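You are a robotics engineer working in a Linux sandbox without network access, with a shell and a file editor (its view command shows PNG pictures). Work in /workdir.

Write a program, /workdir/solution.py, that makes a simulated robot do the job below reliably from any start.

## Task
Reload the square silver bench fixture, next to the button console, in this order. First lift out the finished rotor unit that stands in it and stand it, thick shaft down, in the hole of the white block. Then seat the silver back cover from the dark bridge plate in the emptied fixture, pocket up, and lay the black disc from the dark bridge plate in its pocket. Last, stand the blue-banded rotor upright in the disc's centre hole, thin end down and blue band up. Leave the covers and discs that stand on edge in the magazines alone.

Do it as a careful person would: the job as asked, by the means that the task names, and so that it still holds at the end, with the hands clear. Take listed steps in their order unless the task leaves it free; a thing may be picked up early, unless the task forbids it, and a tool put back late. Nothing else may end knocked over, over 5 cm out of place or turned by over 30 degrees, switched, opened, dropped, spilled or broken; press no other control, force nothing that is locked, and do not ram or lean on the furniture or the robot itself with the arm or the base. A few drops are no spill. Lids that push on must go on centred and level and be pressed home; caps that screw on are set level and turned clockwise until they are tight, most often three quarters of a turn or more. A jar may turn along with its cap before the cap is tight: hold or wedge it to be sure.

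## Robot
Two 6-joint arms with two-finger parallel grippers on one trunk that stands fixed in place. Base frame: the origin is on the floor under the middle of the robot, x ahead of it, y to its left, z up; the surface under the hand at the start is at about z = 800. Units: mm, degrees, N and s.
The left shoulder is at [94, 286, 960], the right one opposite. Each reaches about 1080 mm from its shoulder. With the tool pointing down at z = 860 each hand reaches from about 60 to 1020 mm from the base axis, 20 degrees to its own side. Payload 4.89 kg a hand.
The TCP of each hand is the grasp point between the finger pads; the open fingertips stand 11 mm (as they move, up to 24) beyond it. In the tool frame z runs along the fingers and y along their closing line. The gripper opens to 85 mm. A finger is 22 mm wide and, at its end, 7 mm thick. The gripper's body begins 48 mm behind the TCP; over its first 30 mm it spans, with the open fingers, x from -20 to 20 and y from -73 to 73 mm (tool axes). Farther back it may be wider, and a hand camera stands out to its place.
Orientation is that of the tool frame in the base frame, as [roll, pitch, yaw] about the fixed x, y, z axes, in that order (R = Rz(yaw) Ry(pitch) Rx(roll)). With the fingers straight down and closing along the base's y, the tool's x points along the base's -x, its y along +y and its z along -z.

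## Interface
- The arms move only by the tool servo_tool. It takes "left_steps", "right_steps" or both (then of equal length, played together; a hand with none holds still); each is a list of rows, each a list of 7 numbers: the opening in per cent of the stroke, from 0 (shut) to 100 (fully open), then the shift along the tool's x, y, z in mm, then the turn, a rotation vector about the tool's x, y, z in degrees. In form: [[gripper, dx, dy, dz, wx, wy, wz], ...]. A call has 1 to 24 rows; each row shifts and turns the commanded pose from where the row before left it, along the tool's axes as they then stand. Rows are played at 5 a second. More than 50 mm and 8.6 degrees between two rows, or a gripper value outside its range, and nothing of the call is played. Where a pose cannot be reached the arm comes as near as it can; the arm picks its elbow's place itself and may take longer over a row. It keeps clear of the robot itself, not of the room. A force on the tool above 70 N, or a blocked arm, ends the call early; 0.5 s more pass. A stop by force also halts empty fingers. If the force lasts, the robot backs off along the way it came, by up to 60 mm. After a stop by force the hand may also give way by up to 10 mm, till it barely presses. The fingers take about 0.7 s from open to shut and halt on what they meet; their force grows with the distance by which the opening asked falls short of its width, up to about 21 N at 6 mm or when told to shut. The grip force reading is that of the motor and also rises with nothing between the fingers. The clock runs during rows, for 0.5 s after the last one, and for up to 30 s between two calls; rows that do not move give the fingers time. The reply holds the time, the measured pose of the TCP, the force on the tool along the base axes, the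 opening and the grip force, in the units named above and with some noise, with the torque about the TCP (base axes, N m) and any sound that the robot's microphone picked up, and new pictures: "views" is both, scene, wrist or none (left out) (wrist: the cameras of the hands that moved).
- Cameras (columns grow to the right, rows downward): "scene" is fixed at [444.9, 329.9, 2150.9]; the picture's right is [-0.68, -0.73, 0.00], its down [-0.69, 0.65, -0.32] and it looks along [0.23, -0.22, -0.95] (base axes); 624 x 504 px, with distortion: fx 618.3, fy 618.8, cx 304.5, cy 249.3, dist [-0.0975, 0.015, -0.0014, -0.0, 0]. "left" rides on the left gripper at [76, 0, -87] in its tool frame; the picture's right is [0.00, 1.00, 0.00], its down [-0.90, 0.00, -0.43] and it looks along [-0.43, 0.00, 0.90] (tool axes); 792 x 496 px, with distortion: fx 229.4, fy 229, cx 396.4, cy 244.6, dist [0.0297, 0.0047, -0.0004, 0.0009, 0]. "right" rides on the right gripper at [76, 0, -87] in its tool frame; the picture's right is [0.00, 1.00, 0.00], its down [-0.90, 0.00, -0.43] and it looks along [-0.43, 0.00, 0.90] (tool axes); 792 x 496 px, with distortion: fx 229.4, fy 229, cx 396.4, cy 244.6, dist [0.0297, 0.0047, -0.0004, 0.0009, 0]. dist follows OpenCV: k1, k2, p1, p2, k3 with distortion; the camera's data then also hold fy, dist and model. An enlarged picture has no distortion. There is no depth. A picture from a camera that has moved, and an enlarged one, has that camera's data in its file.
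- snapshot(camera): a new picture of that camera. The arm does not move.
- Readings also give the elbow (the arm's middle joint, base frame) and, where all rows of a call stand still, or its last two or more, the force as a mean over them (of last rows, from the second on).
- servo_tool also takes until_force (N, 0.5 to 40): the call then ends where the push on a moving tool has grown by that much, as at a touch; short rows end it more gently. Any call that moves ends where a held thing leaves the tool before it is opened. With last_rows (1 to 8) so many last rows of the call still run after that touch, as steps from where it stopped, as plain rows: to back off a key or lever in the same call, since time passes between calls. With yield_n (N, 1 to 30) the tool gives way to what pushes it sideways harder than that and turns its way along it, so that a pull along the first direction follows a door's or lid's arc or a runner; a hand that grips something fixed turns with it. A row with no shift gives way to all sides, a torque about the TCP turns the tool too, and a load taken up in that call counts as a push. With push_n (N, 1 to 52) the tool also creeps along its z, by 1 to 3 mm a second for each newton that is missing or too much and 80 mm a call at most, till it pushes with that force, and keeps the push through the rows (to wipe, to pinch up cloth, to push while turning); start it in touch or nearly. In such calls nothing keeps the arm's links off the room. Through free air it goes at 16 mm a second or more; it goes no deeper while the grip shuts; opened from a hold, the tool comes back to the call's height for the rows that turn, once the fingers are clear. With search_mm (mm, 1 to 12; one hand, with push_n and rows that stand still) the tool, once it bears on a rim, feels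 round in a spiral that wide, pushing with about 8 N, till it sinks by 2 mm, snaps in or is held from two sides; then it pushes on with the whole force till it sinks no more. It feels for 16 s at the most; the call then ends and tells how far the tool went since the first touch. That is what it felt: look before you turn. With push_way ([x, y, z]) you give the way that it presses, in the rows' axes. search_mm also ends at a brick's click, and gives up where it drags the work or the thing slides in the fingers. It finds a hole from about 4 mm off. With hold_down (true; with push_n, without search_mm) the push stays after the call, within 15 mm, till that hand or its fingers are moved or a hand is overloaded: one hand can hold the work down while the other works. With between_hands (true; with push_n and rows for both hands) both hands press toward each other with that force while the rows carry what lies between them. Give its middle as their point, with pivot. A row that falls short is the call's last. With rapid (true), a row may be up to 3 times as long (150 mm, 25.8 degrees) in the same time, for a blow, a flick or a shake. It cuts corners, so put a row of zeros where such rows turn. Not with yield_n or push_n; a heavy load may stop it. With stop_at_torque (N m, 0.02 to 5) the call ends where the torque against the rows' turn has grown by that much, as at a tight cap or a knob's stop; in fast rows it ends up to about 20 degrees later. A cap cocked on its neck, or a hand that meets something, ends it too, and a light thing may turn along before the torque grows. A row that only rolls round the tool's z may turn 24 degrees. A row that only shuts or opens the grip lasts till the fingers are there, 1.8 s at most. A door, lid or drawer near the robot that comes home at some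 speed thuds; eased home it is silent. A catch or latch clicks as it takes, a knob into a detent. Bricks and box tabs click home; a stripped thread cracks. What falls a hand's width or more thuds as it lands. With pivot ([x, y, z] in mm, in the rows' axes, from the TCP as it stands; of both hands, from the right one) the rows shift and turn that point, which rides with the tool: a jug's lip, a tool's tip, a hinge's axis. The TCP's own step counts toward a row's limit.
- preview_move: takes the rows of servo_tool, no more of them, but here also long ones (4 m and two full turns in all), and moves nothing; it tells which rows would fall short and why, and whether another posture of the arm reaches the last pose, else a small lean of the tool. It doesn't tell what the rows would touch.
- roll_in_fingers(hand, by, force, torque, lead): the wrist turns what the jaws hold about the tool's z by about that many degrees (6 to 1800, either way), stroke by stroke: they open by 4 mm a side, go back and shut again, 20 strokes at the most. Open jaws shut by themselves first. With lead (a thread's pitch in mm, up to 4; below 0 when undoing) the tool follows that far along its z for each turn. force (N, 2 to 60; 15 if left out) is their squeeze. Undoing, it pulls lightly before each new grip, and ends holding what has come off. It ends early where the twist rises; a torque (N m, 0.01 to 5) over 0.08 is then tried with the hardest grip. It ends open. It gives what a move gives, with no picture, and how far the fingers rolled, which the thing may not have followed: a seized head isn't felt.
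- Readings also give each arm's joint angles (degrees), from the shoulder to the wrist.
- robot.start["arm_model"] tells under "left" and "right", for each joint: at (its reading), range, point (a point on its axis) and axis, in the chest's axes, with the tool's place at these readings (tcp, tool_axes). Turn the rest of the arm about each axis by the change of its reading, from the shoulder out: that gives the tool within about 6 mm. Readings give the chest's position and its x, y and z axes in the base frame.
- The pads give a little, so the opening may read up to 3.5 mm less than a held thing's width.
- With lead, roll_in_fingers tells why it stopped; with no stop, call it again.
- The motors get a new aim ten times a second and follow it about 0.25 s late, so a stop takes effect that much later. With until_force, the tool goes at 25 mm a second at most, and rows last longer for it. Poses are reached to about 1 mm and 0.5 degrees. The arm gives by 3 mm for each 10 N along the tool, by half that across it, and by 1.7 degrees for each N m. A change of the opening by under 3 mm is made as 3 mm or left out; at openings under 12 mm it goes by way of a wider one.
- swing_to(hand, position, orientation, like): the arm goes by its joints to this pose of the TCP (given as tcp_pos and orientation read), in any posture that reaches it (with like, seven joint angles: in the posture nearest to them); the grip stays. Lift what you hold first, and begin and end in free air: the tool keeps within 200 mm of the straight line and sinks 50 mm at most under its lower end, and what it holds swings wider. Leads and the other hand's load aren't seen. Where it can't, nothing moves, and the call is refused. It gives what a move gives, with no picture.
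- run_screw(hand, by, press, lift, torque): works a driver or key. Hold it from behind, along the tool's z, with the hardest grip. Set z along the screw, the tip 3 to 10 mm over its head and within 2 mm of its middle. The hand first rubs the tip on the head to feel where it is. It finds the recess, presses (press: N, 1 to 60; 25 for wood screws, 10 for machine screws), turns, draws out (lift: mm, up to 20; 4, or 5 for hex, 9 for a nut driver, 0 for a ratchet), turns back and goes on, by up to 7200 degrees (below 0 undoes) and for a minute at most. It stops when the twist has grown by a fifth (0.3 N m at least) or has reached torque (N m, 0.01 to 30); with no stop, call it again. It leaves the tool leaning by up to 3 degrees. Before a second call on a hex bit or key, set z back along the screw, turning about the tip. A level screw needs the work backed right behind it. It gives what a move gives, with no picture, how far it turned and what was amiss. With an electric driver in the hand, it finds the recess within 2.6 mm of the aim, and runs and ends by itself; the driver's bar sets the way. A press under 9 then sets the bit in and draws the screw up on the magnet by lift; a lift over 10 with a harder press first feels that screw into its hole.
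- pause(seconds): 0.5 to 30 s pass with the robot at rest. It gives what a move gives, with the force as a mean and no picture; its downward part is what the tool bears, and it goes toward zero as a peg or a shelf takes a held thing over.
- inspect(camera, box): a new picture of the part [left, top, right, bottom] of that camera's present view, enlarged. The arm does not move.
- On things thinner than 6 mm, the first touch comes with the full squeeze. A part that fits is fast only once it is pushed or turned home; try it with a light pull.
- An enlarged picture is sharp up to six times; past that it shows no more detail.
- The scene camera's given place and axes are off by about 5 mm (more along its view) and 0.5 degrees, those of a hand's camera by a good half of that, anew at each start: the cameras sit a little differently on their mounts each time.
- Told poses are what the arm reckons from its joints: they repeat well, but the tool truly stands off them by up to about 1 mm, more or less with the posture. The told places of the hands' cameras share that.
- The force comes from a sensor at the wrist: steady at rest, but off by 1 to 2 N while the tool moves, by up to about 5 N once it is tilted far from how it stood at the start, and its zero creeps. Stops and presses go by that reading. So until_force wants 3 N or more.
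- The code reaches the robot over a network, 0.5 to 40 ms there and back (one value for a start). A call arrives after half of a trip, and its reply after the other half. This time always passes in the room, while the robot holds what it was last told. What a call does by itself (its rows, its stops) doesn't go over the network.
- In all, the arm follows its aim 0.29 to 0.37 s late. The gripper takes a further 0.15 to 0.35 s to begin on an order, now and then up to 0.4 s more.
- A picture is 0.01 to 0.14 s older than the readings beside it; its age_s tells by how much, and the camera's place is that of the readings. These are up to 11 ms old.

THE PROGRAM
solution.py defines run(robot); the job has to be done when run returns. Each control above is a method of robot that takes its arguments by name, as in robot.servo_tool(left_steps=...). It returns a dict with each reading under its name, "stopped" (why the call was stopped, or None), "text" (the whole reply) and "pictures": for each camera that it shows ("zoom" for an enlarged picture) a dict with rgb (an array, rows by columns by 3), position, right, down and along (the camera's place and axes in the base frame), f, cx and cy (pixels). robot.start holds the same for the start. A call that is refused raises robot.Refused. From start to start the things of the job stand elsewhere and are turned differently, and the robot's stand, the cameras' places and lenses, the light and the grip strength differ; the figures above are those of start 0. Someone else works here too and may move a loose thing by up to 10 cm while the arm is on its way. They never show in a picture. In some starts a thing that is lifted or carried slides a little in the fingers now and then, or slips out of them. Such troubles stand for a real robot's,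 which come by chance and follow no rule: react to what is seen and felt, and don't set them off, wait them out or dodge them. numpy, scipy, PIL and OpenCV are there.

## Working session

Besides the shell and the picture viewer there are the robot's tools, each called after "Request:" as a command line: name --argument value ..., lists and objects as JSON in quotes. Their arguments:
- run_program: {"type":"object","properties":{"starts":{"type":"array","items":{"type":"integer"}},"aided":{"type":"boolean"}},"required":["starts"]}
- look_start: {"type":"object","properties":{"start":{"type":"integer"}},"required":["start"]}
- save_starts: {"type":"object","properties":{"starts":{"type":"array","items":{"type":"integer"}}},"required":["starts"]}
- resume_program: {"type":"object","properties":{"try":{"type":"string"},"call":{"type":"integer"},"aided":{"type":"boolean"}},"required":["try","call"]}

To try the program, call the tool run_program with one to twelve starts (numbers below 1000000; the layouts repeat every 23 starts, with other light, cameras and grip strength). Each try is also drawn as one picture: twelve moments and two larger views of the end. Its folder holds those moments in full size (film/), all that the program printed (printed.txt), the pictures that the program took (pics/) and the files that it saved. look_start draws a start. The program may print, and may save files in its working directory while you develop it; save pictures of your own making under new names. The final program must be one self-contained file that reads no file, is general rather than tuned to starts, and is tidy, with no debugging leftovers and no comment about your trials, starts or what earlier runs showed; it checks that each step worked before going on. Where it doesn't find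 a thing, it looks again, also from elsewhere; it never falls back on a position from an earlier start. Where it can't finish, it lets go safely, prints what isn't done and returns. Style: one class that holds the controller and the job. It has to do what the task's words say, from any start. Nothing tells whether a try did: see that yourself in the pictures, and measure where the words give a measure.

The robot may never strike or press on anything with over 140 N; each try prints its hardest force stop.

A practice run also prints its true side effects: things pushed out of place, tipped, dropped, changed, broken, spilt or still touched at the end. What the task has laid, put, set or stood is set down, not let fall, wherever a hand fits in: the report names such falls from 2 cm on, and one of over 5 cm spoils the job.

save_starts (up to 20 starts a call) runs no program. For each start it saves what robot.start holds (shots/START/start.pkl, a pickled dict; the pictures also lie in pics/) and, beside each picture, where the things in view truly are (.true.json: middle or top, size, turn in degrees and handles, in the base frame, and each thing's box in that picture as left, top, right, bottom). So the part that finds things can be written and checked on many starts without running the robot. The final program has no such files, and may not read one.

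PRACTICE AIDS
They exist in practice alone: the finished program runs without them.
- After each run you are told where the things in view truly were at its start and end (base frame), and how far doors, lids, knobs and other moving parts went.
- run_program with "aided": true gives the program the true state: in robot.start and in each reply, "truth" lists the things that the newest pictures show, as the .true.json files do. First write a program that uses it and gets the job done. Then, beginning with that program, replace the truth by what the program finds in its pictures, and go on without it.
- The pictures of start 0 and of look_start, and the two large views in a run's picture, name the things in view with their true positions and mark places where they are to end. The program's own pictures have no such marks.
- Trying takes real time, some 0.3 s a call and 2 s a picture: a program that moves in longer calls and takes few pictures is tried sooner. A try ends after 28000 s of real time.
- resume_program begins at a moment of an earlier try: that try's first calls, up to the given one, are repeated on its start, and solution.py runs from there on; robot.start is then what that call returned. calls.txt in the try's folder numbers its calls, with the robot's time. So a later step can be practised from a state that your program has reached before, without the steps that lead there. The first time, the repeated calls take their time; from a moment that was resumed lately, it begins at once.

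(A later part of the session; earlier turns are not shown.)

Request:
run_program --starts '[36,37,38,39,40,41,42,43,44,45]' --aided true

```text
start 36: the program ran to its end; ended at 423 s after 341 calls; force stops 0; side effects: none; picture: runs/028_start36/film.png
truly, at the start (base frame, mm): pressed rotor unit middle [550.0, 25.0, 884.0], turned -90.0 degrees; unit stand well top [977.0, -282.0, 812.0], turned -113.0 degrees; back cover middle [1050.0, 128.0, 818.0], turned -82.0 degrees; bench fixture nest top [550.0, 25.0, 820.0], turned -90.0 degrees; inertia disc middle [1050.0, 261.0, 810.0], turned 161.0 degrees; back cover pocket top [1050.0, 128.0, 819.0], turned -94.0 degrees; blue banded rotor middle [950.0, -170.0, 826.0], turned -90.0 degrees; inertia disc bore top [1050.0, 261.0, 791.0], turned 149.0 degrees; red emergency stop middle [565.0, -355.0, 858.0], slid to 0.0 (shut 0.0, open 8.0); counter reset button middle [522.0, -250.0, 839.0], slid to -0.0 (shut 0.0, open 4.0); press button middle [522.0, -200.0, 839.0], slid to -0.0 (shut 0.0, open 4.0); press power switch middle [526.0, -300.0, 844.0], turned to 90.0 degrees (shut 0.0, open 90.0); back button middle [522.0, -150.0, 839.0], slid to -0.0 (shut 0.0, open 4.0); index button middle [522.0, -100.0, 839.0], slid to -0.0 (shut 0.0, open 4.0); back cover of the pressed unit middle [550.0, 25.0, 947.0], turned to 0.0 degrees (shut 0.0, open 360.0); white unit stand middle [977.0, -282.0, 840.0], turned -113.0 degrees
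truly, at the end (base frame, mm): pressed rotor unit middle [977.0, -282.0, 892.0], turned -73.0 degrees; unit stand well top [977.0, -282.0, 812.0], turned -113.0 degrees; back cover middle [550.0, 25.0, 832.0], turned -90.0 degrees; bench fixture nest top [550.0, 25.0, 820.0], turned -90.0 degrees; inertia disc middle [550.0, 25.0, 837.0], turned 164.0 degrees; back cover pocket top [550.0, 25.0, 833.0], turned -102.0 degrees; blue banded rotor middle [550.0, 24.0, 898.0], turned -88.0 degrees; inertia disc bore top [550.0, 25.0, 818.0], turned 152.0 degrees; red emergency stop middle [565.0, -355.0, 858.0], slid to 0.0 (shut 0.0, open 8.0); green rack middle [545.0, -540.0, 811.0], turned -90.0 degrees; press power switch middle [526.0, -300.0, 844.0], turned to 90.0 degrees (shut 0.0, open 90.0); counter reset button middle [522.0, -250.0, 839.0], slid to -0.0 (shut 0.0, open 4.0); press button middle [522.0, -200.0, 839.0], slid to -0.0 (shut 0.0, open 4.0); back button middle [522.0, -150.0, 839.0], slid to -0.0 (shut 0.0, open 4.0); rotor middle [553.0, 810.0, 884.0], turned -16.0 degrees; red reject tray middle [560.0, -760.0, 815.0], turned -90.0 degrees
truly, parts that move: red emergency stop slides from 0 (shut) to 8 (open) mm: 0 at the start, 0 to 0 on the way, 0 at the end; counter reset button slides from 0 (shut) to 4 (open) mm: -0 at the start, -0 to -0 on the way, -0 at the end; press button slides from 0 (shut) to 4 (open) mm: -0 at the start, -0 to -0 on the way, -0 at the end; press power switch turns from 0 (shut) to 90 (open) degrees: 90 at the start, 90 to 90 on the way, 90 at the end; back button slides from 0 (shut) to 4 (open) mm: -0 at the start, -0 to -0 on the way, -0 at the end; index button slides from 0 (shut) to 4 (open) mm: -0 at the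 start, -0 to -0 on the way, -0 at the end; back cover of the pressed unit turns from 0 (shut) to 360 (open) degrees: 0 at the start, -2.1 to 0.1 on the way, -1.7 at the end; turntable turns from 0 (shut) to 360 (open) degrees: -0 at the start, -0 to -0 on the way, -0 at the end
cover: it slipped out of the fingers; trying again
cover: it has been moved; trying again
rotor: it slipped out of the fingers; trying again
Done: the unit stands in the block; cover, disc and rotor are in the fixture.

start 37: the program ran to its end; ended at 321 s after 257 calls; force stops 0; side effects: none; picture: runs/028_start37/film.png
truly, at the start (base frame, mm): pressed rotor unit middle [550.0, 125.0, 884.0], turned -90.0 degrees; back cover middle [1031.0, 122.0, 818.0], turned 114.0 degrees; bench fixture nest top [550.0, 125.0, 820.0], turned -90.0 degrees; inertia disc middle [931.0, 324.0, 810.0], turned 157.0 degrees; back cover pocket top [1031.0, 122.0, 819.0], turned 102.0 degrees; blue banded rotor middle [950.0, -70.0, 826.0], turned -90.0 degrees; inertia disc bore top [931.0, 324.0, 791.0], turned 145.0 degrees; back cover of the pressed unit middle [550.0, 125.0, 947.0], turned to 0.0 degrees (shut 0.0, open 360.0); red emergency stop middle [565.0, -255.0, 858.0], slid to 0.0 (shut 0.0, open 8.0); press power switch middle [526.0, -200.0, 844.0], turned to 90.0 degrees (shut 0.0, open 90.0); counter reset button middle [522.0, -150.0, 839.0], slid to -0.0 (shut 0.0, open 4.0); press button middle [522.0, -100.0, 839.0], slid to -0.0 (shut 0.0, open 4.0); back button middle [522.0, -50.0, 839.0], slid to -0.0 (shut 0.0, open 4.0); index button middle [522.0, 0.0, 839.0], slid to -0.0 (shut 0.0, open 4.0); green rack middle [545.0, -440.0, 811.0], turned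 -90.0 degrees; white unit stand middle [920.0, -303.0, 840.0], turned 51.0 degrees
truly, at the end (base frame, mm): pressed rotor unit middle [920.0, -303.0, 892.0], turned -76.0 degrees; back cover middle [551.0, 124.0, 832.0], turned 90.0 degrees; bench fixture nest top [550.0, 125.0, 820.0], turned -90.0 degrees; inertia disc middle [551.0, 124.0, 837.0], turned 157.0 degrees; back cover pocket top [551.0, 124.0, 833.0], turned 78.0 degrees; blue banded rotor middle [550.0, 124.0, 898.0], turned -9.0 degrees; inertia disc bore top [551.0, 124.0, 818.0], turned 145.0 degrees; green rack middle [545.0, -440.0, 811.0], turned -90.0 degrees; red emergency stop middle [565.0, -255.0, 858.0], slid to 0.0 (shut 0.0, open 8.0); red reject tray middle [560.0, -660.0, 815.0], turned -90.0 degrees; press power switch middle [526.0, -200.0, 844.0], turned to 90.0 degrees (shut 0.0, open 90.0); grey rag middle [340.0, -711.0, 801.0], its own corners [[238.0, -636.0, 801.0], [239.0, -640.0, 803.0], [440.0, -640.0, 802.0], [439.0, -639.0, 801.0]], 52% lying open; counter reset button middle [522.0, -150.0, 839.0], slid to -0.0 (shut 0.0, open 4.0)
truly, parts that move: back cover of the pressed unit turns from 0 (shut) to 360 (open) degrees: 0 at the start, -1.9 to 0.2 on the way, -1.7 at the end; red emergency stop slides from 0 (shut) to 8 (open) mm: 0 at the start, 0 to 0 on the way, 0 at the end; press power switch turns from 0 (shut) to 90 (open) degrees: 90 at the start, 90 to 90 on the way, 90 at the end; counter reset button slides from 0 (shut) to 4 (open) mm: -0 at the start, -0 to -0 on the way, -0 at the end; press button slides from 0 (shut) to 4 (open) mm: -0 at the start, -0 to -0 on the way, -0 at the end; back button slides from 0 (shut) to 4 (open) mm: -0 at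 the start, -0 to -0 on the way, -0 at the end; index button slides from 0 (shut) to 4 (open) mm: -0 at the start, -0 to -0 on the way, -0 at the end
Done: the unit stands in the block; cover, disc and rotor are in the fixture.

start 38: the program ran to its end; ended at 361 s after 243 calls; force stops 0; side effects: none; picture: runs/028_start38/film.png
truly, at the start (base frame, mm): pressed rotor unit middle [550.0, 125.0, 884.0], turned -90.0 degrees; unit stand well top [865.0, -201.0, 812.0], turned -44.0 degrees; back cover middle [866.0, 260.0, 818.0], turned 122.0 degrees; bench fixture nest top [550.0, 125.0, 820.0], turned -90.0 degrees; inertia disc middle [885.0, 43.0, 810.0], turned 85.0 degrees; back cover pocket top [866.0, 260.0, 819.0], turned 110.0 degrees; blue banded rotor middle [950.0, -70.0, 826.0], turned -90.0 degrees; inertia disc bore top [885.0, 43.0, 791.0], turned 73.0 degrees; back cover of the pressed unit middle [550.0, 125.0, 947.0], turned to 0.0 degrees (shut 0.0, open 360.0); red emergency stop middle [565.0, -255.0, 858.0], slid to 0.0 (shut 0.0, open 8.0); press power switch middle [526.0, -200.0, 844.0], turned to 90.0 degrees (shut 0.0, open 90.0); counter reset button middle [522.0, -150.0, 839.0], slid to -0.0 (shut 0.0, open 4.0); press button middle [522.0, -100.0, 839.0], slid to -0.0 (shut 0.0, open 4.0); back button middle [522.0, -50.0, 839.0], slid to -0.0 (shut 0.0, open 4.0); index button middle [522.0, 0.0, 839.0], slid to -0.0 (shut 0.0, open 4.0); green rack middle [545.0, -440.0, 811.0], turned -90.0 degrees
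truly, at the end (base frame, mm): pressed rotor unit middle [710.0, 304.0, 880.0], turned -128.0 degrees; unit stand well top [865.0, -201.0, 812.0], turned -44.0 degrees; back cover middle [866.0, 260.0, 818.0], turned 122.0 degrees; bench fixture nest top [550.0, 125.0, 820.0], turned -90.0 degrees; inertia disc middle [885.0, 43.0, 810.0], turned 85.0 degrees; back cover pocket top [866.0, 260.0, 819.0], turned 110.0 degrees; blue banded rotor middle [950.0, -70.0, 826.0], turned -90.0 degrees; inertia disc bore top [885.0, 43.0, 791.0], turned 73.0 degrees; back cover of the pressed unit middle [710.0, 304.0, 943.0], turned to 128.4 degrees (shut 0.0, open 360.0); index button middle [522.0, 0.0, 839.0], slid to -0.0 (shut 0.0, open 4.0); green rack middle [545.0, -440.0, 811.0], turned -90.0 degrees; back button middle [522.0, -50.0, 839.0], slid to -0.0 (shut 0.0, open 4.0); red emergency stop middle [565.0, -255.0, 858.0], slid to 0.0 (shut 0.0, open 8.0); red reject tray middle [560.0, -660.0, 815.0], turned -90.0 degrees; press button middle [522.0, -100.0, 839.0], slid to -0.0 (shut 0.0, open 4.0); press power switch middle [526.0, -200.0, 844.0], turned to 90.0 degrees (shut 0.0, open 90.0)
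truly, parts that move: back cover of the pressed unit turns from 0 (shut) to 360 (open) degrees: 0 at the start, 0 to 130.8 on the way, 128.4 at the end; red emergency stop slides from 0 (shut) to 8 (open) mm: 0 at the start, 0 to 0 on the way, 0 at the end; press power switch turns from 0 (shut) to 90 (open) degrees: 90 at the start, 90 to 90 on the way, 90 at the end; counter reset button slides from 0 (shut) to 4 (open) mm: -0 at the start, -0 to -0 on the way, -0 at the end; press button slides from 0 (shut) to 4 (open) mm: -0 at the start, -0 to -0 on the way, -0 at the end; back button slides from 0 (shut) to 4 (open) mm: -0 at the start, -0 to -0 on the way, -0 at the end; index button slides from 0 (shut) to 4 (open) mm: -0 at the start, -0 to -0 on the way, -0 at the end
unit: it slipped out of the fingers; trying again
unit: it slipped out of the fingers; trying again
unit: there is no clear way; trying again
unit: there is no clear way; trying again
unit: there is no clear way; trying again
unit: there is no clear way; trying again
unit: there is no clear way; trying again
unit: there is no clear way; trying again
unit: there is no clear way; trying again
unit: there is no clear way; trying again
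unit: there is no clear way; trying again
unit: there is no clear way; trying again
unit: there is no clear way; trying again
unit: there is no clear way; trying again
unit: there is no clear way; trying again
unit: there is no clear way; trying again
unit: there is no clear way; trying again
Not done (the unit would not go in): unit into block, cover into fixture, disc into cover, rotor into disc
While clearing the hands: there is no clear way

start 39: the program ran to its end; ended at 494 s after 402 calls; force stops 0; side effects: none; picture: runs/028_start39/film.png
truly, at the start (base frame, mm): pressed rotor unit middle [550.0, 125.0, 884.0], turned -90.0 degrees; unit stand well top [987.0, -277.0, 812.0], turned 76.0 degrees; back cover middle [1057.0, 225.0, 818.0], turned 4.0 degrees; bench fixture nest top [550.0, 125.0, 820.0], turned -90.0 degrees; inertia disc middle [853.0, 32.0, 810.0], turned 84.0 degrees; back cover pocket top [1057.0, 225.0, 819.0], turned -8.0 degrees; blue banded rotor middle [950.0, -70.0, 826.0], turned -90.0 degrees; inertia disc bore top [853.0, 32.0, 791.0], turned 72.0 degrees; back cover of the pressed unit middle [550.0, 125.0, 947.0], turned to 0.0 degrees (shut 0.0, open 360.0); red emergency stop middle [565.0, -255.0, 858.0], slid to 0.0 (shut 0.0, open 8.0); press power switch middle [526.0, -200.0, 844.0], turned to 90.0 degrees (shut 0.0, open 90.0); counter reset button middle [522.0, -150.0, 839.0], slid to -0.0 (shut 0.0, open 4.0); press button middle [522.0, -100.0, 839.0], slid to -0.0 (shut 0.0, open 4.0); back button middle [522.0, -50.0, 839.0], slid to -0.0 (shut 0.0, open 4.0); index button middle [522.0, 0.0, 839.0], slid to -0.0 (shut 0.0, open 4.0); green rack middle [545.0, -440.0, 811.0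], turned -90.0 degrees
truly, at the end (base frame, mm): pressed rotor unit middle [986.0, -278.0, 892.0], turned -88.0 degrees; back cover middle [549.0, 125.0, 832.0], turned 0.0 degrees; bench fixture nest top [550.0, 125.0, 820.0], turned -90.0 degrees; inertia disc middle [549.0, 125.0, 837.0], turned 88.0 degrees; back cover pocket top [549.0, 125.0, 833.0], turned -12.0 degrees; blue banded rotor middle [549.0, 125.0, 898.0], turned -26.0 degrees; inertia disc bore top [549.0, 125.0, 818.0], turned 76.0 degrees; green rack middle [545.0, -440.0, 811.0], turned -90.0 degrees; red emergency stop middle [565.0, -255.0, 858.0], slid to 0.0 (shut 0.0, open 8.0); red reject tray middle [560.0, -660.0, 815.0], turned -90.0 degrees; press power switch middle [526.0, -200.0, 844.0], turned to 90.0 degrees (shut 0.0, open 90.0); grey rag middle [340.0, -711.0, 801.0], its own corners [[238.0, -636.0, 801.0], [239.0, -640.0, 803.0], [440.0, -640.0, 802.0], [439.0, -639.0, 801.0]], 52% lying open; counter reset button middle [522.0, -150.0, 839.0], slid to -0.0 (shut 0.0, open 4.0)
truly, parts that move: back cover of the pressed unit turns from 0 (shut) to 360 (open) degrees: 0 at the start, -1.9 to 0 on the way, -1.9 at the end; red emergency stop slides from 0 (shut) to 8 (open) mm: 0 at the start, 0 to 0 on the way, 0 at the end; press power switch turns from 0 (shut) to 90 (open) degrees: 90 at the start, 90 to 90 on the way, 90 at the end; counter reset button slides from 0 (shut) to 4 (open) mm: -0 at the start, -0 to -0 on the way, -0 at the end; press button slides from 0 (shut) to 4 (open) mm: -0 at the start, -0 to -0 on the way, -0 at the end; back button slides from 0 (shut) to 4 (open) mm: -0 at the start, -0 to -0 on the way, -0 at the end; index button slides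 from 0 (shut) to 4 (open) mm: -0 at the start, -0 to -0 on the way, -0 at the end
disc: it slipped out of the fingers; trying again
disc: it slipped out of the fingers; trying again
disc: it slipped out of the fingers; trying again
disc: it slipped out of the fingers; trying again
Done: the unit stands in the block; cover, disc and rotor are in the fixture.

start 40: the program ran to its end; ended at 328 s after 262 calls; force stops 0; side effects: none; picture: runs/028_start40/film.png
truly, at the start (base frame, mm): pressed rotor unit middle [600.0, 125.0, 884.0], turned -90.0 degrees; unit stand well top [1061.0, -309.0, 812.0], turned -62.0 degrees; back cover middle [898.0, 55.0, 818.0], turned -6.0 degrees; bench fixture nest top [600.0, 125.0, 820.0], turned -90.0 degrees; inertia disc middle [905.0, 319.0, 810.0], turned 97.0 degrees; back cover pocket top [898.0, 55.0, 819.0], turned -18.0 degrees; blue banded rotor middle [1000.0, -70.0, 826.0], turned -90.0 degrees; inertia disc bore top [905.0, 319.0, 791.0], turned 85.0 degrees; press power switch middle [576.0, -200.0, 844.0], turned to 90.0 degrees (shut 0.0, open 90.0); red emergency stop middle [615.0, -255.0, 858.0], slid to 0.0 (shut 0.0, open 8.0); counter reset button middle [572.0, -150.0, 839.0], slid to -0.0 (shut 0.0, open 4.0); press button middle [572.0, -100.0, 839.0], slid to -0.0 (shut 0.0, open 4.0); back cover of the pressed unit middle [600.0, 125.0, 947.0], turned to 0.0 degrees (shut 0.0, open 360.0); back button middle [572.0, -50.0, 839.0], slid to -0.0 (shut 0.0, open 4.0); index button middle [572.0, 0.0, 839.0], slid to -0.0 (shut 0.0, open 4.0); green rack middle [595.0, -440.0, 811.0], turned -90.0 degrees
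truly, at the end (base frame, mm): pressed rotor unit middle [1062.0, -308.0, 892.0], turned -93.0 degrees; back cover middle [599.0, 125.0, 832.0], turned 0.0 degrees; bench fixture nest top [600.0, 125.0, 820.0], turned -90.0 degrees; inertia disc middle [599.0, 125.0, 837.0], turned 96.0 degrees; back cover pocket top [599.0, 125.0, 833.0], turned -12.0 degrees; blue banded rotor middle [599.0, 125.0, 898.0], turned -10.0 degrees; inertia disc bore top [599.0, 125.0, 818.0], turned 84.0 degrees; green rack middle [595.0, -440.0, 811.0], turned -90.0 degrees; red emergency stop middle [615.0, -255.0, 858.0], slid to 0.0 (shut 0.0, open 8.0); grey rag middle [390.0, -711.0, 801.0], its own corners [[288.0, -636.0, 801.0], [289.0, -640.0, 803.0], [490.0, -640.0, 802.0], [489.0, -639.0, 801.0]], 52% lying open; red reject tray middle [610.0, -660.0, 815.0], turned -90.0 degrees; press power switch middle [576.0, -200.0, 844.0], turned to 90.0 degrees (shut 0.0, open 90.0); counter reset button middle [572.0, -150.0, 839.0], slid to -0.0 (shut 0.0, open 4.0)
truly, parts that move: press power switch turns from 0 (shut) to 90 (open) degrees: 90 at the start, 90 to 90 on the way, 90 at the end; red emergency stop slides from 0 (shut) to 8 (open) mm: 0 at the start, 0 to 0 on the way, 0 at the end; counter reset button slides from 0 (shut) to 4 (open) mm: -0 at the start, -0 to -0 on the way, -0 at the end; press button slides from 0 (shut) to 4 (open) mm: -0 at the start, -0 to -0 on the way, -0 at the end; back cover of the pressed unit turns from 0 (shut) to 360 (open) degrees: 0 at the start, 0 to 0.2 on the way, -0 at the end; back button slides from 0 (shut) to 4 (open) mm: -0 at the start, -0 to -0 on the way, -0 at the end; index button slides from 0 (shut) to 4 (open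) mm: -0 at the start, -0 to -0 on the way, -0 at the end
Done: the unit stands in the block; cover, disc and rotor are in the fixture.

start 41: the program ran to its end; ended at 556 s after 467 calls; force stops 0; side effects: none; picture: runs/028_start41/film.png
truly, at the start (base frame, mm): pressed rotor unit middle [550.0, 125.0, 884.0], turned -90.0 degrees; back cover middle [1040.0, 254.0, 818.0], turned -45.0 degrees; bench fixture nest top [550.0, 125.0, 820.0], turned -90.0 degrees; inertia disc middle [912.0, 323.0, 810.0], turned -27.0 degrees; back cover pocket top [1040.0, 254.0, 819.0], turned -57.0 degrees; blue banded rotor middle [950.0, -70.0, 826.0], turned -90.0 degrees; inertia disc bore top [912.0, 323.0, 791.0], turned -39.0 degrees; back cover of the pressed unit middle [550.0, 125.0, 947.0], turned to 0.0 degrees (shut 0.0, open 360.0); counter reset button middle [522.0, -150.0, 839.0], slid to -0.0 (shut 0.0, open 4.0); press button middle [522.0, -100.0, 839.0], slid to -0.0 (shut 0.0, open 4.0); press power switch middle [526.0, -200.0, 844.0], turned to 90.0 degrees (shut 0.0, open 90.0); red emergency stop middle [565.0, -255.0, 858.0], slid to 0.0 (shut 0.0, open 8.0); back button middle [522.0, -50.0, 839.0], slid to -0.0 (shut 0.0, open 4.0); index button middle [522.0, 0.0, 839.0], slid to -0.0 (shut 0.0, open 4.0); green rack middle [545.0, -440.0, 811.0], turned -90.0 degrees
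truly, at the end (base frame, mm): pressed rotor unit middle [1036.0, -292.0, 892.0], turned -95.0 degrees; back cover middle [550.0, 125.0, 832.0], turned -90.0 degrees; bench fixture nest top [550.0, 125.0, 820.0], turned -90.0 degrees; inertia disc middle [550.0, 125.0, 837.0], turned -31.0 degrees; back cover pocket top [550.0, 125.0, 833.0], turned -102.0 degrees; blue banded rotor middle [550.0, 125.0, 898.0], turned 153.0 degrees; inertia disc bore top [550.0, 125.0, 818.0], turned -43.0 degrees; green rack middle [545.0, -440.0, 811.0], turned -90.0 degrees; red emergency stop middle [565.0, -255.0, 858.0], slid to 0.0 (shut 0.0, open 8.0); red reject tray middle [560.0, -660.0, 815.0], turned -90.0 degrees; press power switch middle [526.0, -200.0, 844.0], turned to 90.0 degrees (shut 0.0, open 90.0); grey rag middle [340.0, -711.0, 801.0], its own corners [[238.0, -636.0, 801.0], [239.0, -640.0, 803.0], [440.0, -640.0, 802.0], [439.0, -639.0, 801.0]], 52% lying open; counter reset button middle [522.0, -150.0, 839.0], slid to -0.0 (shut 0.0, open 4.0)
truly, parts that move: back cover of the pressed unit turns from 0 (shut) to 360 (open) degrees: 0 at the start, -0.1 to 0.1 on the way, 0.1 at the end; counter reset button slides from 0 (shut) to 4 (open) mm: -0 at the start, -0 to -0 on the way, -0 at the end; press button slides from 0 (shut) to 4 (open) mm: -0 at the start, -0 to -0 on the way, -0 at the end; press power switch turns from 0 (shut) to 90 (open) degrees: 90 at the start, 90 to 90 on the way, 90 at the end; red emergency stop slides from 0 (shut) to 8 (open) mm: 0 at the start, 0 to 0 on the way, 0 at the end; back button slides from 0 (shut) to 4 (open) mm: -0 at the start, -0 to -0 on the way, -0 at the end; index button slides from 0 (shut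) to 4 (open) mm: -0 at the start, -0 to -0 on the way, -0 at the end
cover: it slipped out of the fingers; trying again
disc: it slipped out of the fingers; trying again
disc: it slipped out of the fingers; trying again
rotor: it slipped out of the fingers; trying again
rotor: it slipped out of the fingers; trying again
Done: the unit stands in the block; cover, disc and rotor are in the fixture.

start 42: the program ran to its end; ended at 376 s after 297 calls; force stops 0; side effects: none; picture: runs/028_start42/film.png
truly, at the start (base frame, mm): pressed rotor unit middle [550.0, 125.0, 884.0], turned -90.0 degrees; unit stand well top [1044.0, -201.0, 812.0], turned -32.0 degrees; back cover middle [1046.0, 187.0, 818.0], turned -120.0 degrees; bench fixture nest top [550.0, 125.0, 820.0], turned -90.0 degrees; inertia disc middle [945.0, 166.0, 810.0], turned 5.0 degrees; back cover pocket top [1046.0, 187.0, 819.0], turned -132.0 degrees; blue banded rotor middle [950.0, -70.0, 826.0], turned -90.0 degrees; inertia disc bore top [945.0, 166.0, 791.0], turned -7.0 degrees; red emergency stop middle [565.0, -255.0, 858.0], slid to 0.0 (shut 0.0, open 8.0); press power switch middle [526.0, -200.0, 844.0], turned to 90.0 degrees (shut 0.0, open 90.0); back cover of the pressed unit middle [550.0, 125.0, 947.0], turned to 0.0 degrees (shut 0.0, open 360.0); counter reset button middle [522.0, -150.0, 839.0], slid to -0.0 (shut 0.0, open 4.0); press button middle [522.0, -100.0, 839.0], slid to -0.0 (shut 0.0, open 4.0); back button middle [522.0, -50.0, 839.0], slid to -0.0 (shut 0.0, open 4.0); index button middle [522.0, 0.0, 839.0], slid to -0.0 (shut 0.0, open 4.0); green rack middle [545.0, -440.0, 811.0], turned -90.0 degrees
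truly, at the end (base frame, mm): pressed rotor unit middle [1043.0, -201.0, 892.0], turned -91.0 degrees; unit stand well top [1044.0, -201.0, 812.0], turned -32.0 degrees; back cover middle [549.0, 125.0, 832.0], turned -91.0 degrees; bench fixture nest top [550.0, 125.0, 820.0], turned -90.0 degrees; inertia disc middle [548.0, 124.0, 837.0], turned 8.0 degrees; back cover pocket top [549.0, 125.0, 833.0], turned -103.0 degrees; blue banded rotor middle [548.0, 125.0, 898.0], turned -9.0 degrees; inertia disc bore top [548.0, 124.0, 818.0], turned -4.0 degrees; green rack middle [545.0, -440.0, 811.0], turned -90.0 degrees; red emergency stop middle [565.0, -255.0, 858.0], slid to 0.0 (shut 0.0, open 8.0); red reject tray middle [560.0, -660.0, 815.0], turned -90.0 degrees; press power switch middle [526.0, -200.0, 844.0], turned to 90.0 degrees (shut 0.0, open 90.0); grey rag middle [340.0, -711.0, 801.0], its own corners [[238.0, -636.0, 801.0], [239.0, -640.0, 803.0], [440.0, -640.0, 802.0], [439.0, -639.0, 801.0]], 52% lying open; counter reset button middle [522.0, -150.0, 839.0], slid to -0.0 (shut 0.0, open 4.0)
truly, parts that move: red emergency stop slides from 0 (shut) to 8 (open) mm: 0 at the start, 0 to 0 on the way, 0 at the end; press power switch turns from 0 (shut) to 90 (open) degrees: 90 at the start, 90 to 90 on the way, 90 at the end; back cover of the pressed unit turns from 0 (shut) to 360 (open) degrees: 0 at the start, -0.1 to 0.1 on the way, -0.1 at the end; counter reset button slides from 0 (shut) to 4 (open) mm: -0 at the start, -0 to -0 on the way, -0 at the end; press button slides from 0 (shut) to 4 (open) mm: -0 at the start, -0 to -0 on the way, -0 at the end; back button slides from 0 (shut) to 4 (open) mm: -0 at the start, -0 to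 -0 on the way, -0 at the end; index button slides from 0 (shut) to 4 (open) mm: -0 at the start, -0 to -0 on the way, -0 at the end
disc: the grip missed; trying again
Done: the unit stands in the block; cover, disc and rotor are in the fixture.

start 43: the program ran to its end; ended at 329 s after 261 calls; force stops 0; side effects: none; picture: runs/028_start43/film.png
truly, at the start (base frame, mm): pressed rotor unit middle [550.0, 125.0, 884.0], turned -90.0 degrees; unit stand well top [1040.0, -295.0, 812.0], turned -12.0 degrees; back cover middle [953.0, 194.0, 818.0], turned 47.0 degrees; bench fixture nest top [550.0, 125.0, 820.0], turned -90.0 degrees; inertia disc middle [926.0, 312.0, 810.0], turned -18.0 degrees; back cover pocket top [953.0, 194.0, 819.0], turned 35.0 degrees; blue banded rotor middle [950.0, -70.0, 826.0], turned -90.0 degrees; inertia disc bore top [926.0, 312.0, 791.0], turned -30.0 degrees; back cover of the pressed unit middle [550.0, 125.0, 947.0], turned to 0.0 degrees (shut 0.0, open 360.0); red emergency stop middle [565.0, -255.0, 858.0], slid to 0.0 (shut 0.0, open 8.0); press power switch middle [526.0, -200.0, 844.0], turned to 90.0 degrees (shut 0.0, open 90.0); counter reset button middle [522.0, -150.0, 839.0], slid to -0.0 (shut 0.0, open 4.0); press button middle [522.0, -100.0, 839.0], slid to -0.0 (shut 0.0, open 4.0); back button middle [522.0, -50.0, 839.0], slid to -0.0 (shut 0.0, open 4.0); index button middle [522.0, 0.0, 839.0], slid to -0.0 (shut 0.0, open 4.0); green rack middle [545.0, -440.0, 811.0], turned -90.0 degrees
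truly, at the end (base frame, mm): pressed rotor unit middle [1041.0, -296.0, 892.0], turned -91.0 degrees; back cover middle [551.0, 125.0, 832.0], turned 90.0 degrees; bench fixture nest top [550.0, 125.0, 820.0], turned -90.0 degrees; inertia disc middle [551.0, 125.0, 837.0], turned -17.0 degrees; back cover pocket top [551.0, 125.0, 833.0], turned 78.0 degrees; blue banded rotor middle [551.0, 125.0, 898.0], turned -9.0 degrees; inertia disc bore top [551.0, 125.0, 818.0], turned -29.0 degrees; green rack middle [545.0, -440.0, 811.0], turned -90.0 degrees; red emergency stop middle [565.0, -255.0, 858.0], slid to 0.0 (shut 0.0, open 8.0); red reject tray middle [560.0, -660.0, 815.0], turned -90.0 degrees; press power switch middle [526.0, -200.0, 844.0], turned to 90.0 degrees (shut 0.0, open 90.0); grey rag middle [340.0, -711.0, 801.0], its own corners [[238.0, -636.0, 801.0], [239.0, -640.0, 803.0], [440.0, -640.0, 802.0], [439.0, -639.0, 801.0]], 52% lying open; counter reset button middle [522.0, -150.0, 839.0], slid to -0.0 (shut 0.0, open 4.0)
truly, parts that move: back cover of the pressed unit turns from 0 (shut) to 360 (open) degrees: 0 at the start, -0.2 to 0 on the way, -0.1 at the end; red emergency stop slides from 0 (shut) to 8 (open) mm: 0 at the start, 0 to 0 on the way, 0 at the end; press power switch turns from 0 (shut) to 90 (open) degrees: 90 at the start, 90 to 90 on the way, 90 at the end; counter reset button slides from 0 (shut) to 4 (open) mm: -0 at the start, -0 to -0 on the way, -0 at the end; press button slides from 0 (shut) to 4 (open) mm: -0 at the start, -0 to -0 on the way, -0 at the end; back button slides from 0 (shut) to 4 (open) mm: -0 at the start, -0 to -0 on the way, -0 at the end; index button slides from 0 (shut) to 4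 (open) mm: -0 at the start, -0 to -0 on the way, -0 at the end
Done: the unit stands in the block; cover, disc and rotor are in the fixture.

start 44: the program ran to its end; ended at 338 s after 274 calls; force stops 0; side effects: none; picture: runs/028_start44/film.png
truly, at the start (base frame, mm): pressed rotor unit middle [550.0, 225.0, 884.0], turned -90.0 degrees; back cover middle [979.0, 119.0, 818.0], turned -169.0 degrees; bench fixture nest top [550.0, 225.0, 820.0], turned -90.0 degrees; inertia disc middle [955.0, 399.0, 810.0], turned 91.0 degrees; back cover pocket top [979.0, 119.0, 819.0], turned 179.0 degrees; blue banded rotor middle [950.0, 30.0, 826.0], turned -90.0 degrees; inertia disc bore top [955.0, 399.0, 791.0], turned 79.0 degrees; back cover of the pressed unit middle [550.0, 225.0, 947.0], turned to 0.0 degrees (shut 0.0, open 360.0); red emergency stop middle [565.0, -155.0, 858.0], slid to 0.0 (shut 0.0, open 8.0); press power switch middle [526.0, -100.0, 844.0], turned to 90.0 degrees (shut 0.0, open 90.0); counter reset button middle [522.0, -50.0, 839.0], slid to -0.0 (shut 0.0, open 4.0); press button middle [522.0, 0.0, 839.0], slid to -0.0 (shut 0.0, open 4.0); back button middle [522.0, 50.0, 839.0], slid to -0.0 (shut 0.0, open 4.0); green rack middle [545.0, -340.0, 811.0], turned -90.0 degrees; index button middle [522.0, 100.0, 839.0], slid to -0.0 (shut 0.0, open 4.0)
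truly, at the end (base frame, mm): pressed rotor unit middle [944.0, -139.0, 892.0], turned -123.0 degrees; back cover middle [550.0, 225.0, 832.0], turned 180.0 degrees; bench fixture nest top [550.0, 225.0, 820.0], turned -90.0 degrees; inertia disc middle [551.0, 225.0, 837.0], turned 90.0 degrees; back cover pocket top [550.0, 225.0, 833.0], turned 168.0 degrees; blue banded rotor middle [550.0, 224.0, 898.0], turned 6.0 degrees; inertia disc bore top [551.0, 225.0, 818.0], turned 78.0 degrees; red reject tray middle [560.0, -560.0, 815.0], turned -90.0 degrees; green rack middle [545.0, -340.0, 811.0], turned -90.0 degrees; grey rag middle [340.0, -611.0, 801.0], its own corners [[238.0, -536.0, 801.0], [239.0, -540.0, 803.0], [440.0, -540.0, 802.0], [439.0, -539.0, 801.0]], 52% lying open; arbor press ram middle [610.0, -800.0, 1123.0], slid to 0.0 (shut 0.0, open 39.0); red emergency stop middle [565.0, -155.0, 858.0], slid to 0.0 (shut 0.0, open 8.0); bench scale middle [360.0, -800.0, 809.0], turned -90.0 degrees
truly, parts that move: back cover of the pressed unit turns from 0 (shut) to 360 (open) degrees: 0 at the start, -0.3 to 0 on the way, -0.3 at the end; red emergency stop slides from 0 (shut) to 8 (open) mm: 0 at the start, 0 to 0 on the way, 0 at the end; press power switch turns from 0 (shut) to 90 (open) degrees: 90 at the start, 90 to 90 on the way, 90 at the end; counter reset button slides from 0 (shut) to 4 (open) mm: -0 at the start, -0 to -0 on the way, -0 at the end; press button slides from 0 (shut) to 4 (open) mm: -0 at the start, -0 to -0 on the way, -0 at the end; back button slides from 0 (shut) to 4 (open) mm: -0 at the start, -0 to -0 on the way, -0 at the end; index button slides from 0 (shut) to 4 (open) mm: -0 at the start, -0 to -0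 on the way, -0 at the end; arbor press ram slides from 0 (shut) to 39 (open) mm: 0 at the start, 0 to 0 on the way, 0 at the end
cover: it has been moved; trying again
Done: the unit stands in the block; cover, disc and rotor are in the fixture.

start 45: the program ran to its end; ended at 454 s after 382 calls; force stops 0; side effects: none; picture: runs/028_start45/film.png
truly, at the start (base frame, mm): pressed rotor unit middle [550.0, 225.0, 884.0], turned -90.0 degrees; unit stand well top [870.0, -219.0, 812.0], turned 154.0 degrees; back cover middle [1041.0, 387.0, 818.0], turned 145.0 degrees; bench fixture nest top [550.0, 225.0, 820.0], turned -90.0 degrees; inertia disc middle [914.0, 389.0, 810.0], turned -139.0 degrees; back cover pocket top [1041.0, 387.0, 819.0], turned 133.0 degrees; blue banded rotor middle [950.0, 30.0, 826.0], turned -90.0 degrees; inertia disc bore top [914.0, 389.0, 791.0], turned -151.0 degrees; back cover of the pressed unit middle [550.0, 225.0, 947.0], turned to 0.0 degrees (shut 0.0, open 360.0); red emergency stop middle [565.0, -155.0, 858.0], slid to 0.0 (shut 0.0, open 8.0); press power switch middle [526.0, -100.0, 844.0], turned to 90.0 degrees (shut 0.0, open 90.0); counter reset button middle [522.0, -50.0, 839.0], slid to -0.0 (shut 0.0, open 4.0); press button middle [522.0, 0.0, 839.0], slid to -0.0 (shut 0.0, open 4.0); back button middle [522.0, 50.0, 839.0], slid to -0.0 (shut 0.0, open 4.0); index button middle [522.0, 100.0, 839.0], slid to -0.0 (shut 0.0, open 4.0); green rack middle [545.0, -340.0, 811.0], turned -90.0 degrees
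truly, at the end (base frame, mm): pressed rotor unit middle [869.0, -219.0, 892.0], turned -165.0 degrees; back cover middle [550.0, 225.0, 832.0], turned 180.0 degrees; bench fixture nest top [550.0, 225.0, 820.0], turned -90.0 degrees; inertia disc middle [550.0, 225.0, 837.0], turned -137.0 degrees; back cover pocket top [550.0, 225.0, 833.0], turned 168.0 degrees; blue banded rotor middle [550.0, 226.0, 898.0], turned -102.0 degrees; inertia disc bore top [550.0, 225.0, 818.0], turned -149.0 degrees; red reject tray middle [560.0, -560.0, 815.0], turned -90.0 degrees; green rack middle [545.0, -340.0, 811.0], turned -90.0 degrees; grey rag middle [340.0, -611.0, 801.0], its own corners [[238.0, -536.0, 801.0], [239.0, -540.0, 803.0], [440.0, -540.0, 802.0], [439.0, -539.0, 801.0]], 52% lying open; arbor press ram middle [610.0, -800.0, 1123.0], slid to 0.0 (shut 0.0, open 39.0); red emergency stop middle [565.0, -155.0, 858.0], slid to 0.0 (shut 0.0, open 8.0); bench scale middle [360.0, -800.0, 809.0], turned -90.0 degrees
truly, parts that move: back cover of the pressed unit turns from 0 (shut) to 360 (open) degrees: 0 at the start, 0 to 1.1 on the way, 1.1 at the end; red emergency stop slides from 0 (shut) to 8 (open) mm: 0 at the start, 0 to 0 on the way, 0 at the end; press power switch turns from 0 (shut) to 90 (open) degrees: 90 at the start, 90 to 90 on the way, 90 at the end; counter reset button slides from 0 (shut) to 4 (open) mm: -0 at the start, -0 to -0 on the way, -0 at the end; press button slides from 0 (shut) to 4 (open) mm: -0 at the start, -0 to -0 on the way, -0 at the end; back button slides from 0 (shut) to 4 (open) mm: -0 at the start, -0 to -0 on the way, -0 at the end; index button slides from 0 (shut) to 4 (open) mm: -0 at the start, -0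 to -0 on the way, -0 at the end; arbor press ram slides from 0 (shut) to 39 (open) mm: 0 at the start, 0 to 0 on the way, 0 at the end
cover: it slipped out of the fingers; trying again
cover: it slipped out of the fingers; trying again
cover: it has been moved; trying again
rotor: it slipped out of the fingers; trying again
Done: the unit stands in the block; cover, disc and rotor are in the fixture.
```

```bash
cd /workdir; grep -v "search" runs/028_start38/log.txt | cut -c1-170 | sed -n 8,75p; tail -12 runs/028_start38/calls.txt | cut -c1-200
```

```text
  [008] t21 s:wide rotor 0.11 at [ 506.  -214.   868.2] err [-428.8  -65.4   42.1] tilt 90.0/90 (0.3s)
  [009] t21 s:wide rotor 0.28 at [589.7 -92.9 867.2] err [-359.5   57.1   42. ] tilt 89.5/90 (0.3s)
  [010] t21 s:wide rotor 0.11 at [652.2 -92.2 868.3] err [-377.7  -24.6   42. ] tilt 90.2/90 (0.3s)
  [011] t21 s:wide cover 0.58 at [864.8 261.  803.8] err [-1.2  1.  -2.2] tilt 0.1/0 (0.3s)
  [012] t21 s:wide disc 0.85 at [884.3  44.4 803.3] err [-0.7  1.4 -2.4] tilt 0.0/0 (0.2s)
  [013] t41 r:wide block 0.84 at [ 864.9 -201.8  806.1] err [-0.1 -0.7  0.1] tilt 0.1/None (0.4s)
  [014] t50 l:wide unit 0.53 at [551.  124.4 803. ] err [ 1.8 -1.6 -1. ] tilt 0.9/0 (0.7s)
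MOVE unit t50
PICK unit left [-4.9 65.   0.2] grip at [ 0.7  4.  84.9]
  [015] t56 l:exact unit 0.51 at [550.7 124.6 804. ] err [ 0.6 -0.5 -0. ] tilt 0.1/0 (0.3s)
  [016] t68 l:held spindle 0.40 at [550.4 124.6 804.3] err [ 0.2 -0.6  0.3] tilt 0.2/0 (0.2s)
  [017] t68 l:held spindle 0.39 at [549.8 124.8 804.2] err [-0.2 -0.6  0.2] tilt 0.3/0 (0.5s)
RELEASE unit off seat [-315.   326.1   36.9] slant 0.4 tool [-11.3  64.8   0.6] F [0.0, 0.3, 1.3]
PRINT unit: it slipped out of the fingers; trying again
  [018] t85 s:wide block 0.70 at [ 864.7 -199.3  805.7] err [-0.3  1.8 -0.3] tilt 0.3/None (0.2s)
  [019] t85 s:wide rotor 0.40 at [869.3 -68.5 822.4] err [-0.7  1.7 -2.5] tilt 89.2/90 (0.3s)
  [020] t85 s:wide cover 0.60 at [864.7 261.  803.7] err [-1.3  1.  -2.3] tilt 0.2/0 (0.3s)
  [021] t85 s:wide disc 0.85 at [884.3  44.4 803.3] err [-0.7  1.4 -2.4] tilt 0.1/0 (0.1s)
  [022] t85 s:wide unit 0.39 at [592.4 114.2 853.7] err [-1.5  0.2  8.8] tilt 91.3/86 (0.9s)
  [023] t85 s:wide unit 0.40 at [592.4 114.3 852.8] err [-1.6  0.3  8. ] tilt 91.3/86 (0.9s)
  [024] t85 s:wide unit 0.40 at [533.3 144.5 813.1] err [-115.3   26.3   44.6] tilt 21.5/86 (0.4s)
  [025] t85 s:wide unit 0.33 at [526.1 103.4 802.1] err [-120.    -2.6   34.4] tilt 19.9/86 (0.4s)
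  [026] t85 s:wide unit 0.23 at [577.9  99.8 803. ] err [-95.1  -2.2  40. ] tilt 0.0/86 (0.5s)
  [027] t107 l:wide unit 0.57 at [595.2 114.3 833.4] err [ 0.8 -0.7 -1.9] tilt 84.5/86 (1.4s)
  [028] t119 r:wide block 0.85 at [ 865.  -201.9  805.9] err [ 0.  -0.9 -0.1] tilt 0.0/None (0.4s)
MOVE unit t119
PICK unit left [-9.4 -4.5 -0. ] grip at [ -6.3   6.3 100.6]
  [029] t133 l:exact unit 0.57 at [594.3 115.2 834.1] err [-0.2 -0.1 -1.2] tilt 84.5/86 (0.3s)
  [030] t143 l:held spindle 0.54 at [594.7 115.3 835. ] err [ 0.2  0.  -0.6] tilt 84.7/86 (0.2s)
  [031] t143 l:held spindle 0.55 at [594.6 115.3 835.5] err [ 0.2  0.1 -0.4] tilt 85.0/86 (0.4s)
  [032] t149 l:held spindle 0.48 at [655.3 279.3 878.4] err [-0.3 -0.4 -0.3] tilt 76.7/77 (0.2s)
  [033] t149 l:held spindle 0.49 at [655.2 279.2 878.7] err [-0.2 -0.4 -0.3] tilt 77.0/77 (0.4s)
  stop t156 touch [722.7, 213.0, 846.8] [0.0, 0.5, -11.2] 39.6
RELEASE unit off seat [-210.2  482.1    2.3] slant 76.4 tool [-44.8   4.2  -0. ] F [0.0, 0.5, -11.2]
  [034] t169 r:wide block 0.85 at [ 865.1 -201.8  806. ] err [ 0.1 -0.8  0. ] tilt 0.0/None (0.3s)
  [035] t178 l:wide unit 0.56 at [656.6 279.9 808. ] err [ 0.6 -0.7 -0.3] tilt 73.6/74 (1.2s)
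  [036] t178 l:wide cover 0.61 at [866.5 259.3 806.5] err [ 0.5 -0.7  0.5] tilt 0.2/0 (0.5s)
MOVE unit t178
PICK unit left [134.7  -6.4   0. ] grip at [-3.1  3.2 99.8]
  [037] t192 l:exact unit 0.57 at [656.8 280.1 807.8] err [ 0.6 -0.6 -0.8] tilt 73.7/74 (0.3s)
  [038] t200 l:held unit 0.50 at [656.4 279.8 808.6] err [ 0.4 -0.8 -0.1] tilt 73.8/74 (0.5s)
  [039] t200 l:held unit 0.58 at [656.2 279.5 808.7] err [ 0.5 -0.7  0.4] tilt 73.5/74 (3.1s)
  [040] t211 l:held unit 0.23 at [709.1 223.9 869.9] err [0.3 2.4 3.9] tilt 0.3/3 (0.6s)
  [041] t211 l:held unit 0.55 at [709.2 225.1 865.8] err [-0.4 -0.3 -0.2] tilt 2.4/3 (3.6s)
     slid [-3.5  0.   4.1] 2.6 deg
  stop t222 touch [712.4, 232.5, 903.0] [-0.7, 1.1, -11.9] 39.2
RELEASE unit off seat [-154.3  427.1  -12.2] slant 0.2 tool [ 73.9 -82.4  -1.3] F [-0.7, 1.1, -11.9]
  [042] t236 r:wide block 0.84 at [ 865.1 -201.7  806.3] err [ 0.1 -0.7  0.3] tilt 0.1/None (0.4s)
  [043] t245 l:wide unit 0.52 at [711.  226.6 799.9] err [ 0.2 -0.8 -0.1] tilt 0.3/0 (0.7s)
MOVE unit t245
PICK unit left [-23.1  65.    0.1] grip at [ 2.4 -3.3 84.9]
  [044] t249 l:exact unit 0.53 at [711.4 225.9 800.2] err [ 0.4 -1.1  0.2] tilt 0.0/0 (0.3s)
  [045] t260 l:held spindle 0.39 at [711.3 226.3 799.9] err [ 0.2 -0.7 -0.1] tilt 0.1/0 (0.2s)
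  [046] t260 l:held spindle 0.39 at [711.2 226.3 799.9] err [-0.2 -0.6 -0.1] tilt 0.3/0 (0.4s)
RELEASE unit off seat [-140.7  214.2   45.4] slant 0.3 tool [-37.   65.1   0.1] F [-0.5, 0.5, 0.1]
PRINT unit: it slipped out of the fingers; trying again
  [047] t277 s:wide block 0.68 at [ 864.7 -199.2  805.9] err [-0.3  1.9 -0.1] tilt 0.2/None (0.3s)
  [048] t277 s:wide rotor 0.40 at [869.3 -68.5 822.7] err [-0.7  1.7 -2.5] tilt 89.4/90 (0.3s)
  [049] t277 s:wide cover 0.57 at [864.5 260.5 806.4] err [-1.4  0.6  0.4] tilt 0.2/0 (0.3s)
  [050] t277 s:wide disc 0.86 at [884.3  44.5 803.3] err [-0.7  1.4 -2.4] tilt 0.1/0 (0.1s)
  [051] t277 s:wide unit 0.49 at [633.5 103.4 816.2] err [ 1.7 -0.9  9.6] tilt 75.2/77 (1.0s)
  [052] t277 s:wide unit 0.50 at [633.6 103.4 815.1] err [ 1.7 -0.8  8.7] tilt 75.1/77 (0.9s)
  [053] t277 s:wide unit 0.38 at [534.2 145.  812.9] err [-148.7   42.6   60.4] tilt 21.4/77 (0.4s)
  [054] t277 s:wide unit 0.39 at [527.6 109.7 806. ] err [-146.1   18.3   51.5] tilt 24.9/77 (0.5s)
  [055] t277 s:wide unit 0.40 at [533.  147.1 811.4] err [-149.5   44.1   58.7] tilt 21.8/77 (0.4s)
  [056] t303 l:wide unit 0.58 at [632.1 103.3 806.9] err [ 0.5 -1.1 -0.7] tilt 75.9/77 (1.5s)
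  [057] t315 r:wide block 0.85 at [ 864.9 -201.6  806.1] err [-0.1 -0.6  0.1] tilt 0.0/None (0.3s)
MOVE unit t315
232 346.4 s servo_tool
233 347.3 s servo_tool
234 348.1 s servo_tool
235 348.1 s inspect
236 349.9 s servo_tool
237 350.8 s servo_tool
238 351.6 s servo_tool
239 353.3 s servo_tool
240 356.2 s servo_tool
241 357.5 s servo_tool
242 358.5 s servo_tool
243 361.2 s servo_tool
```

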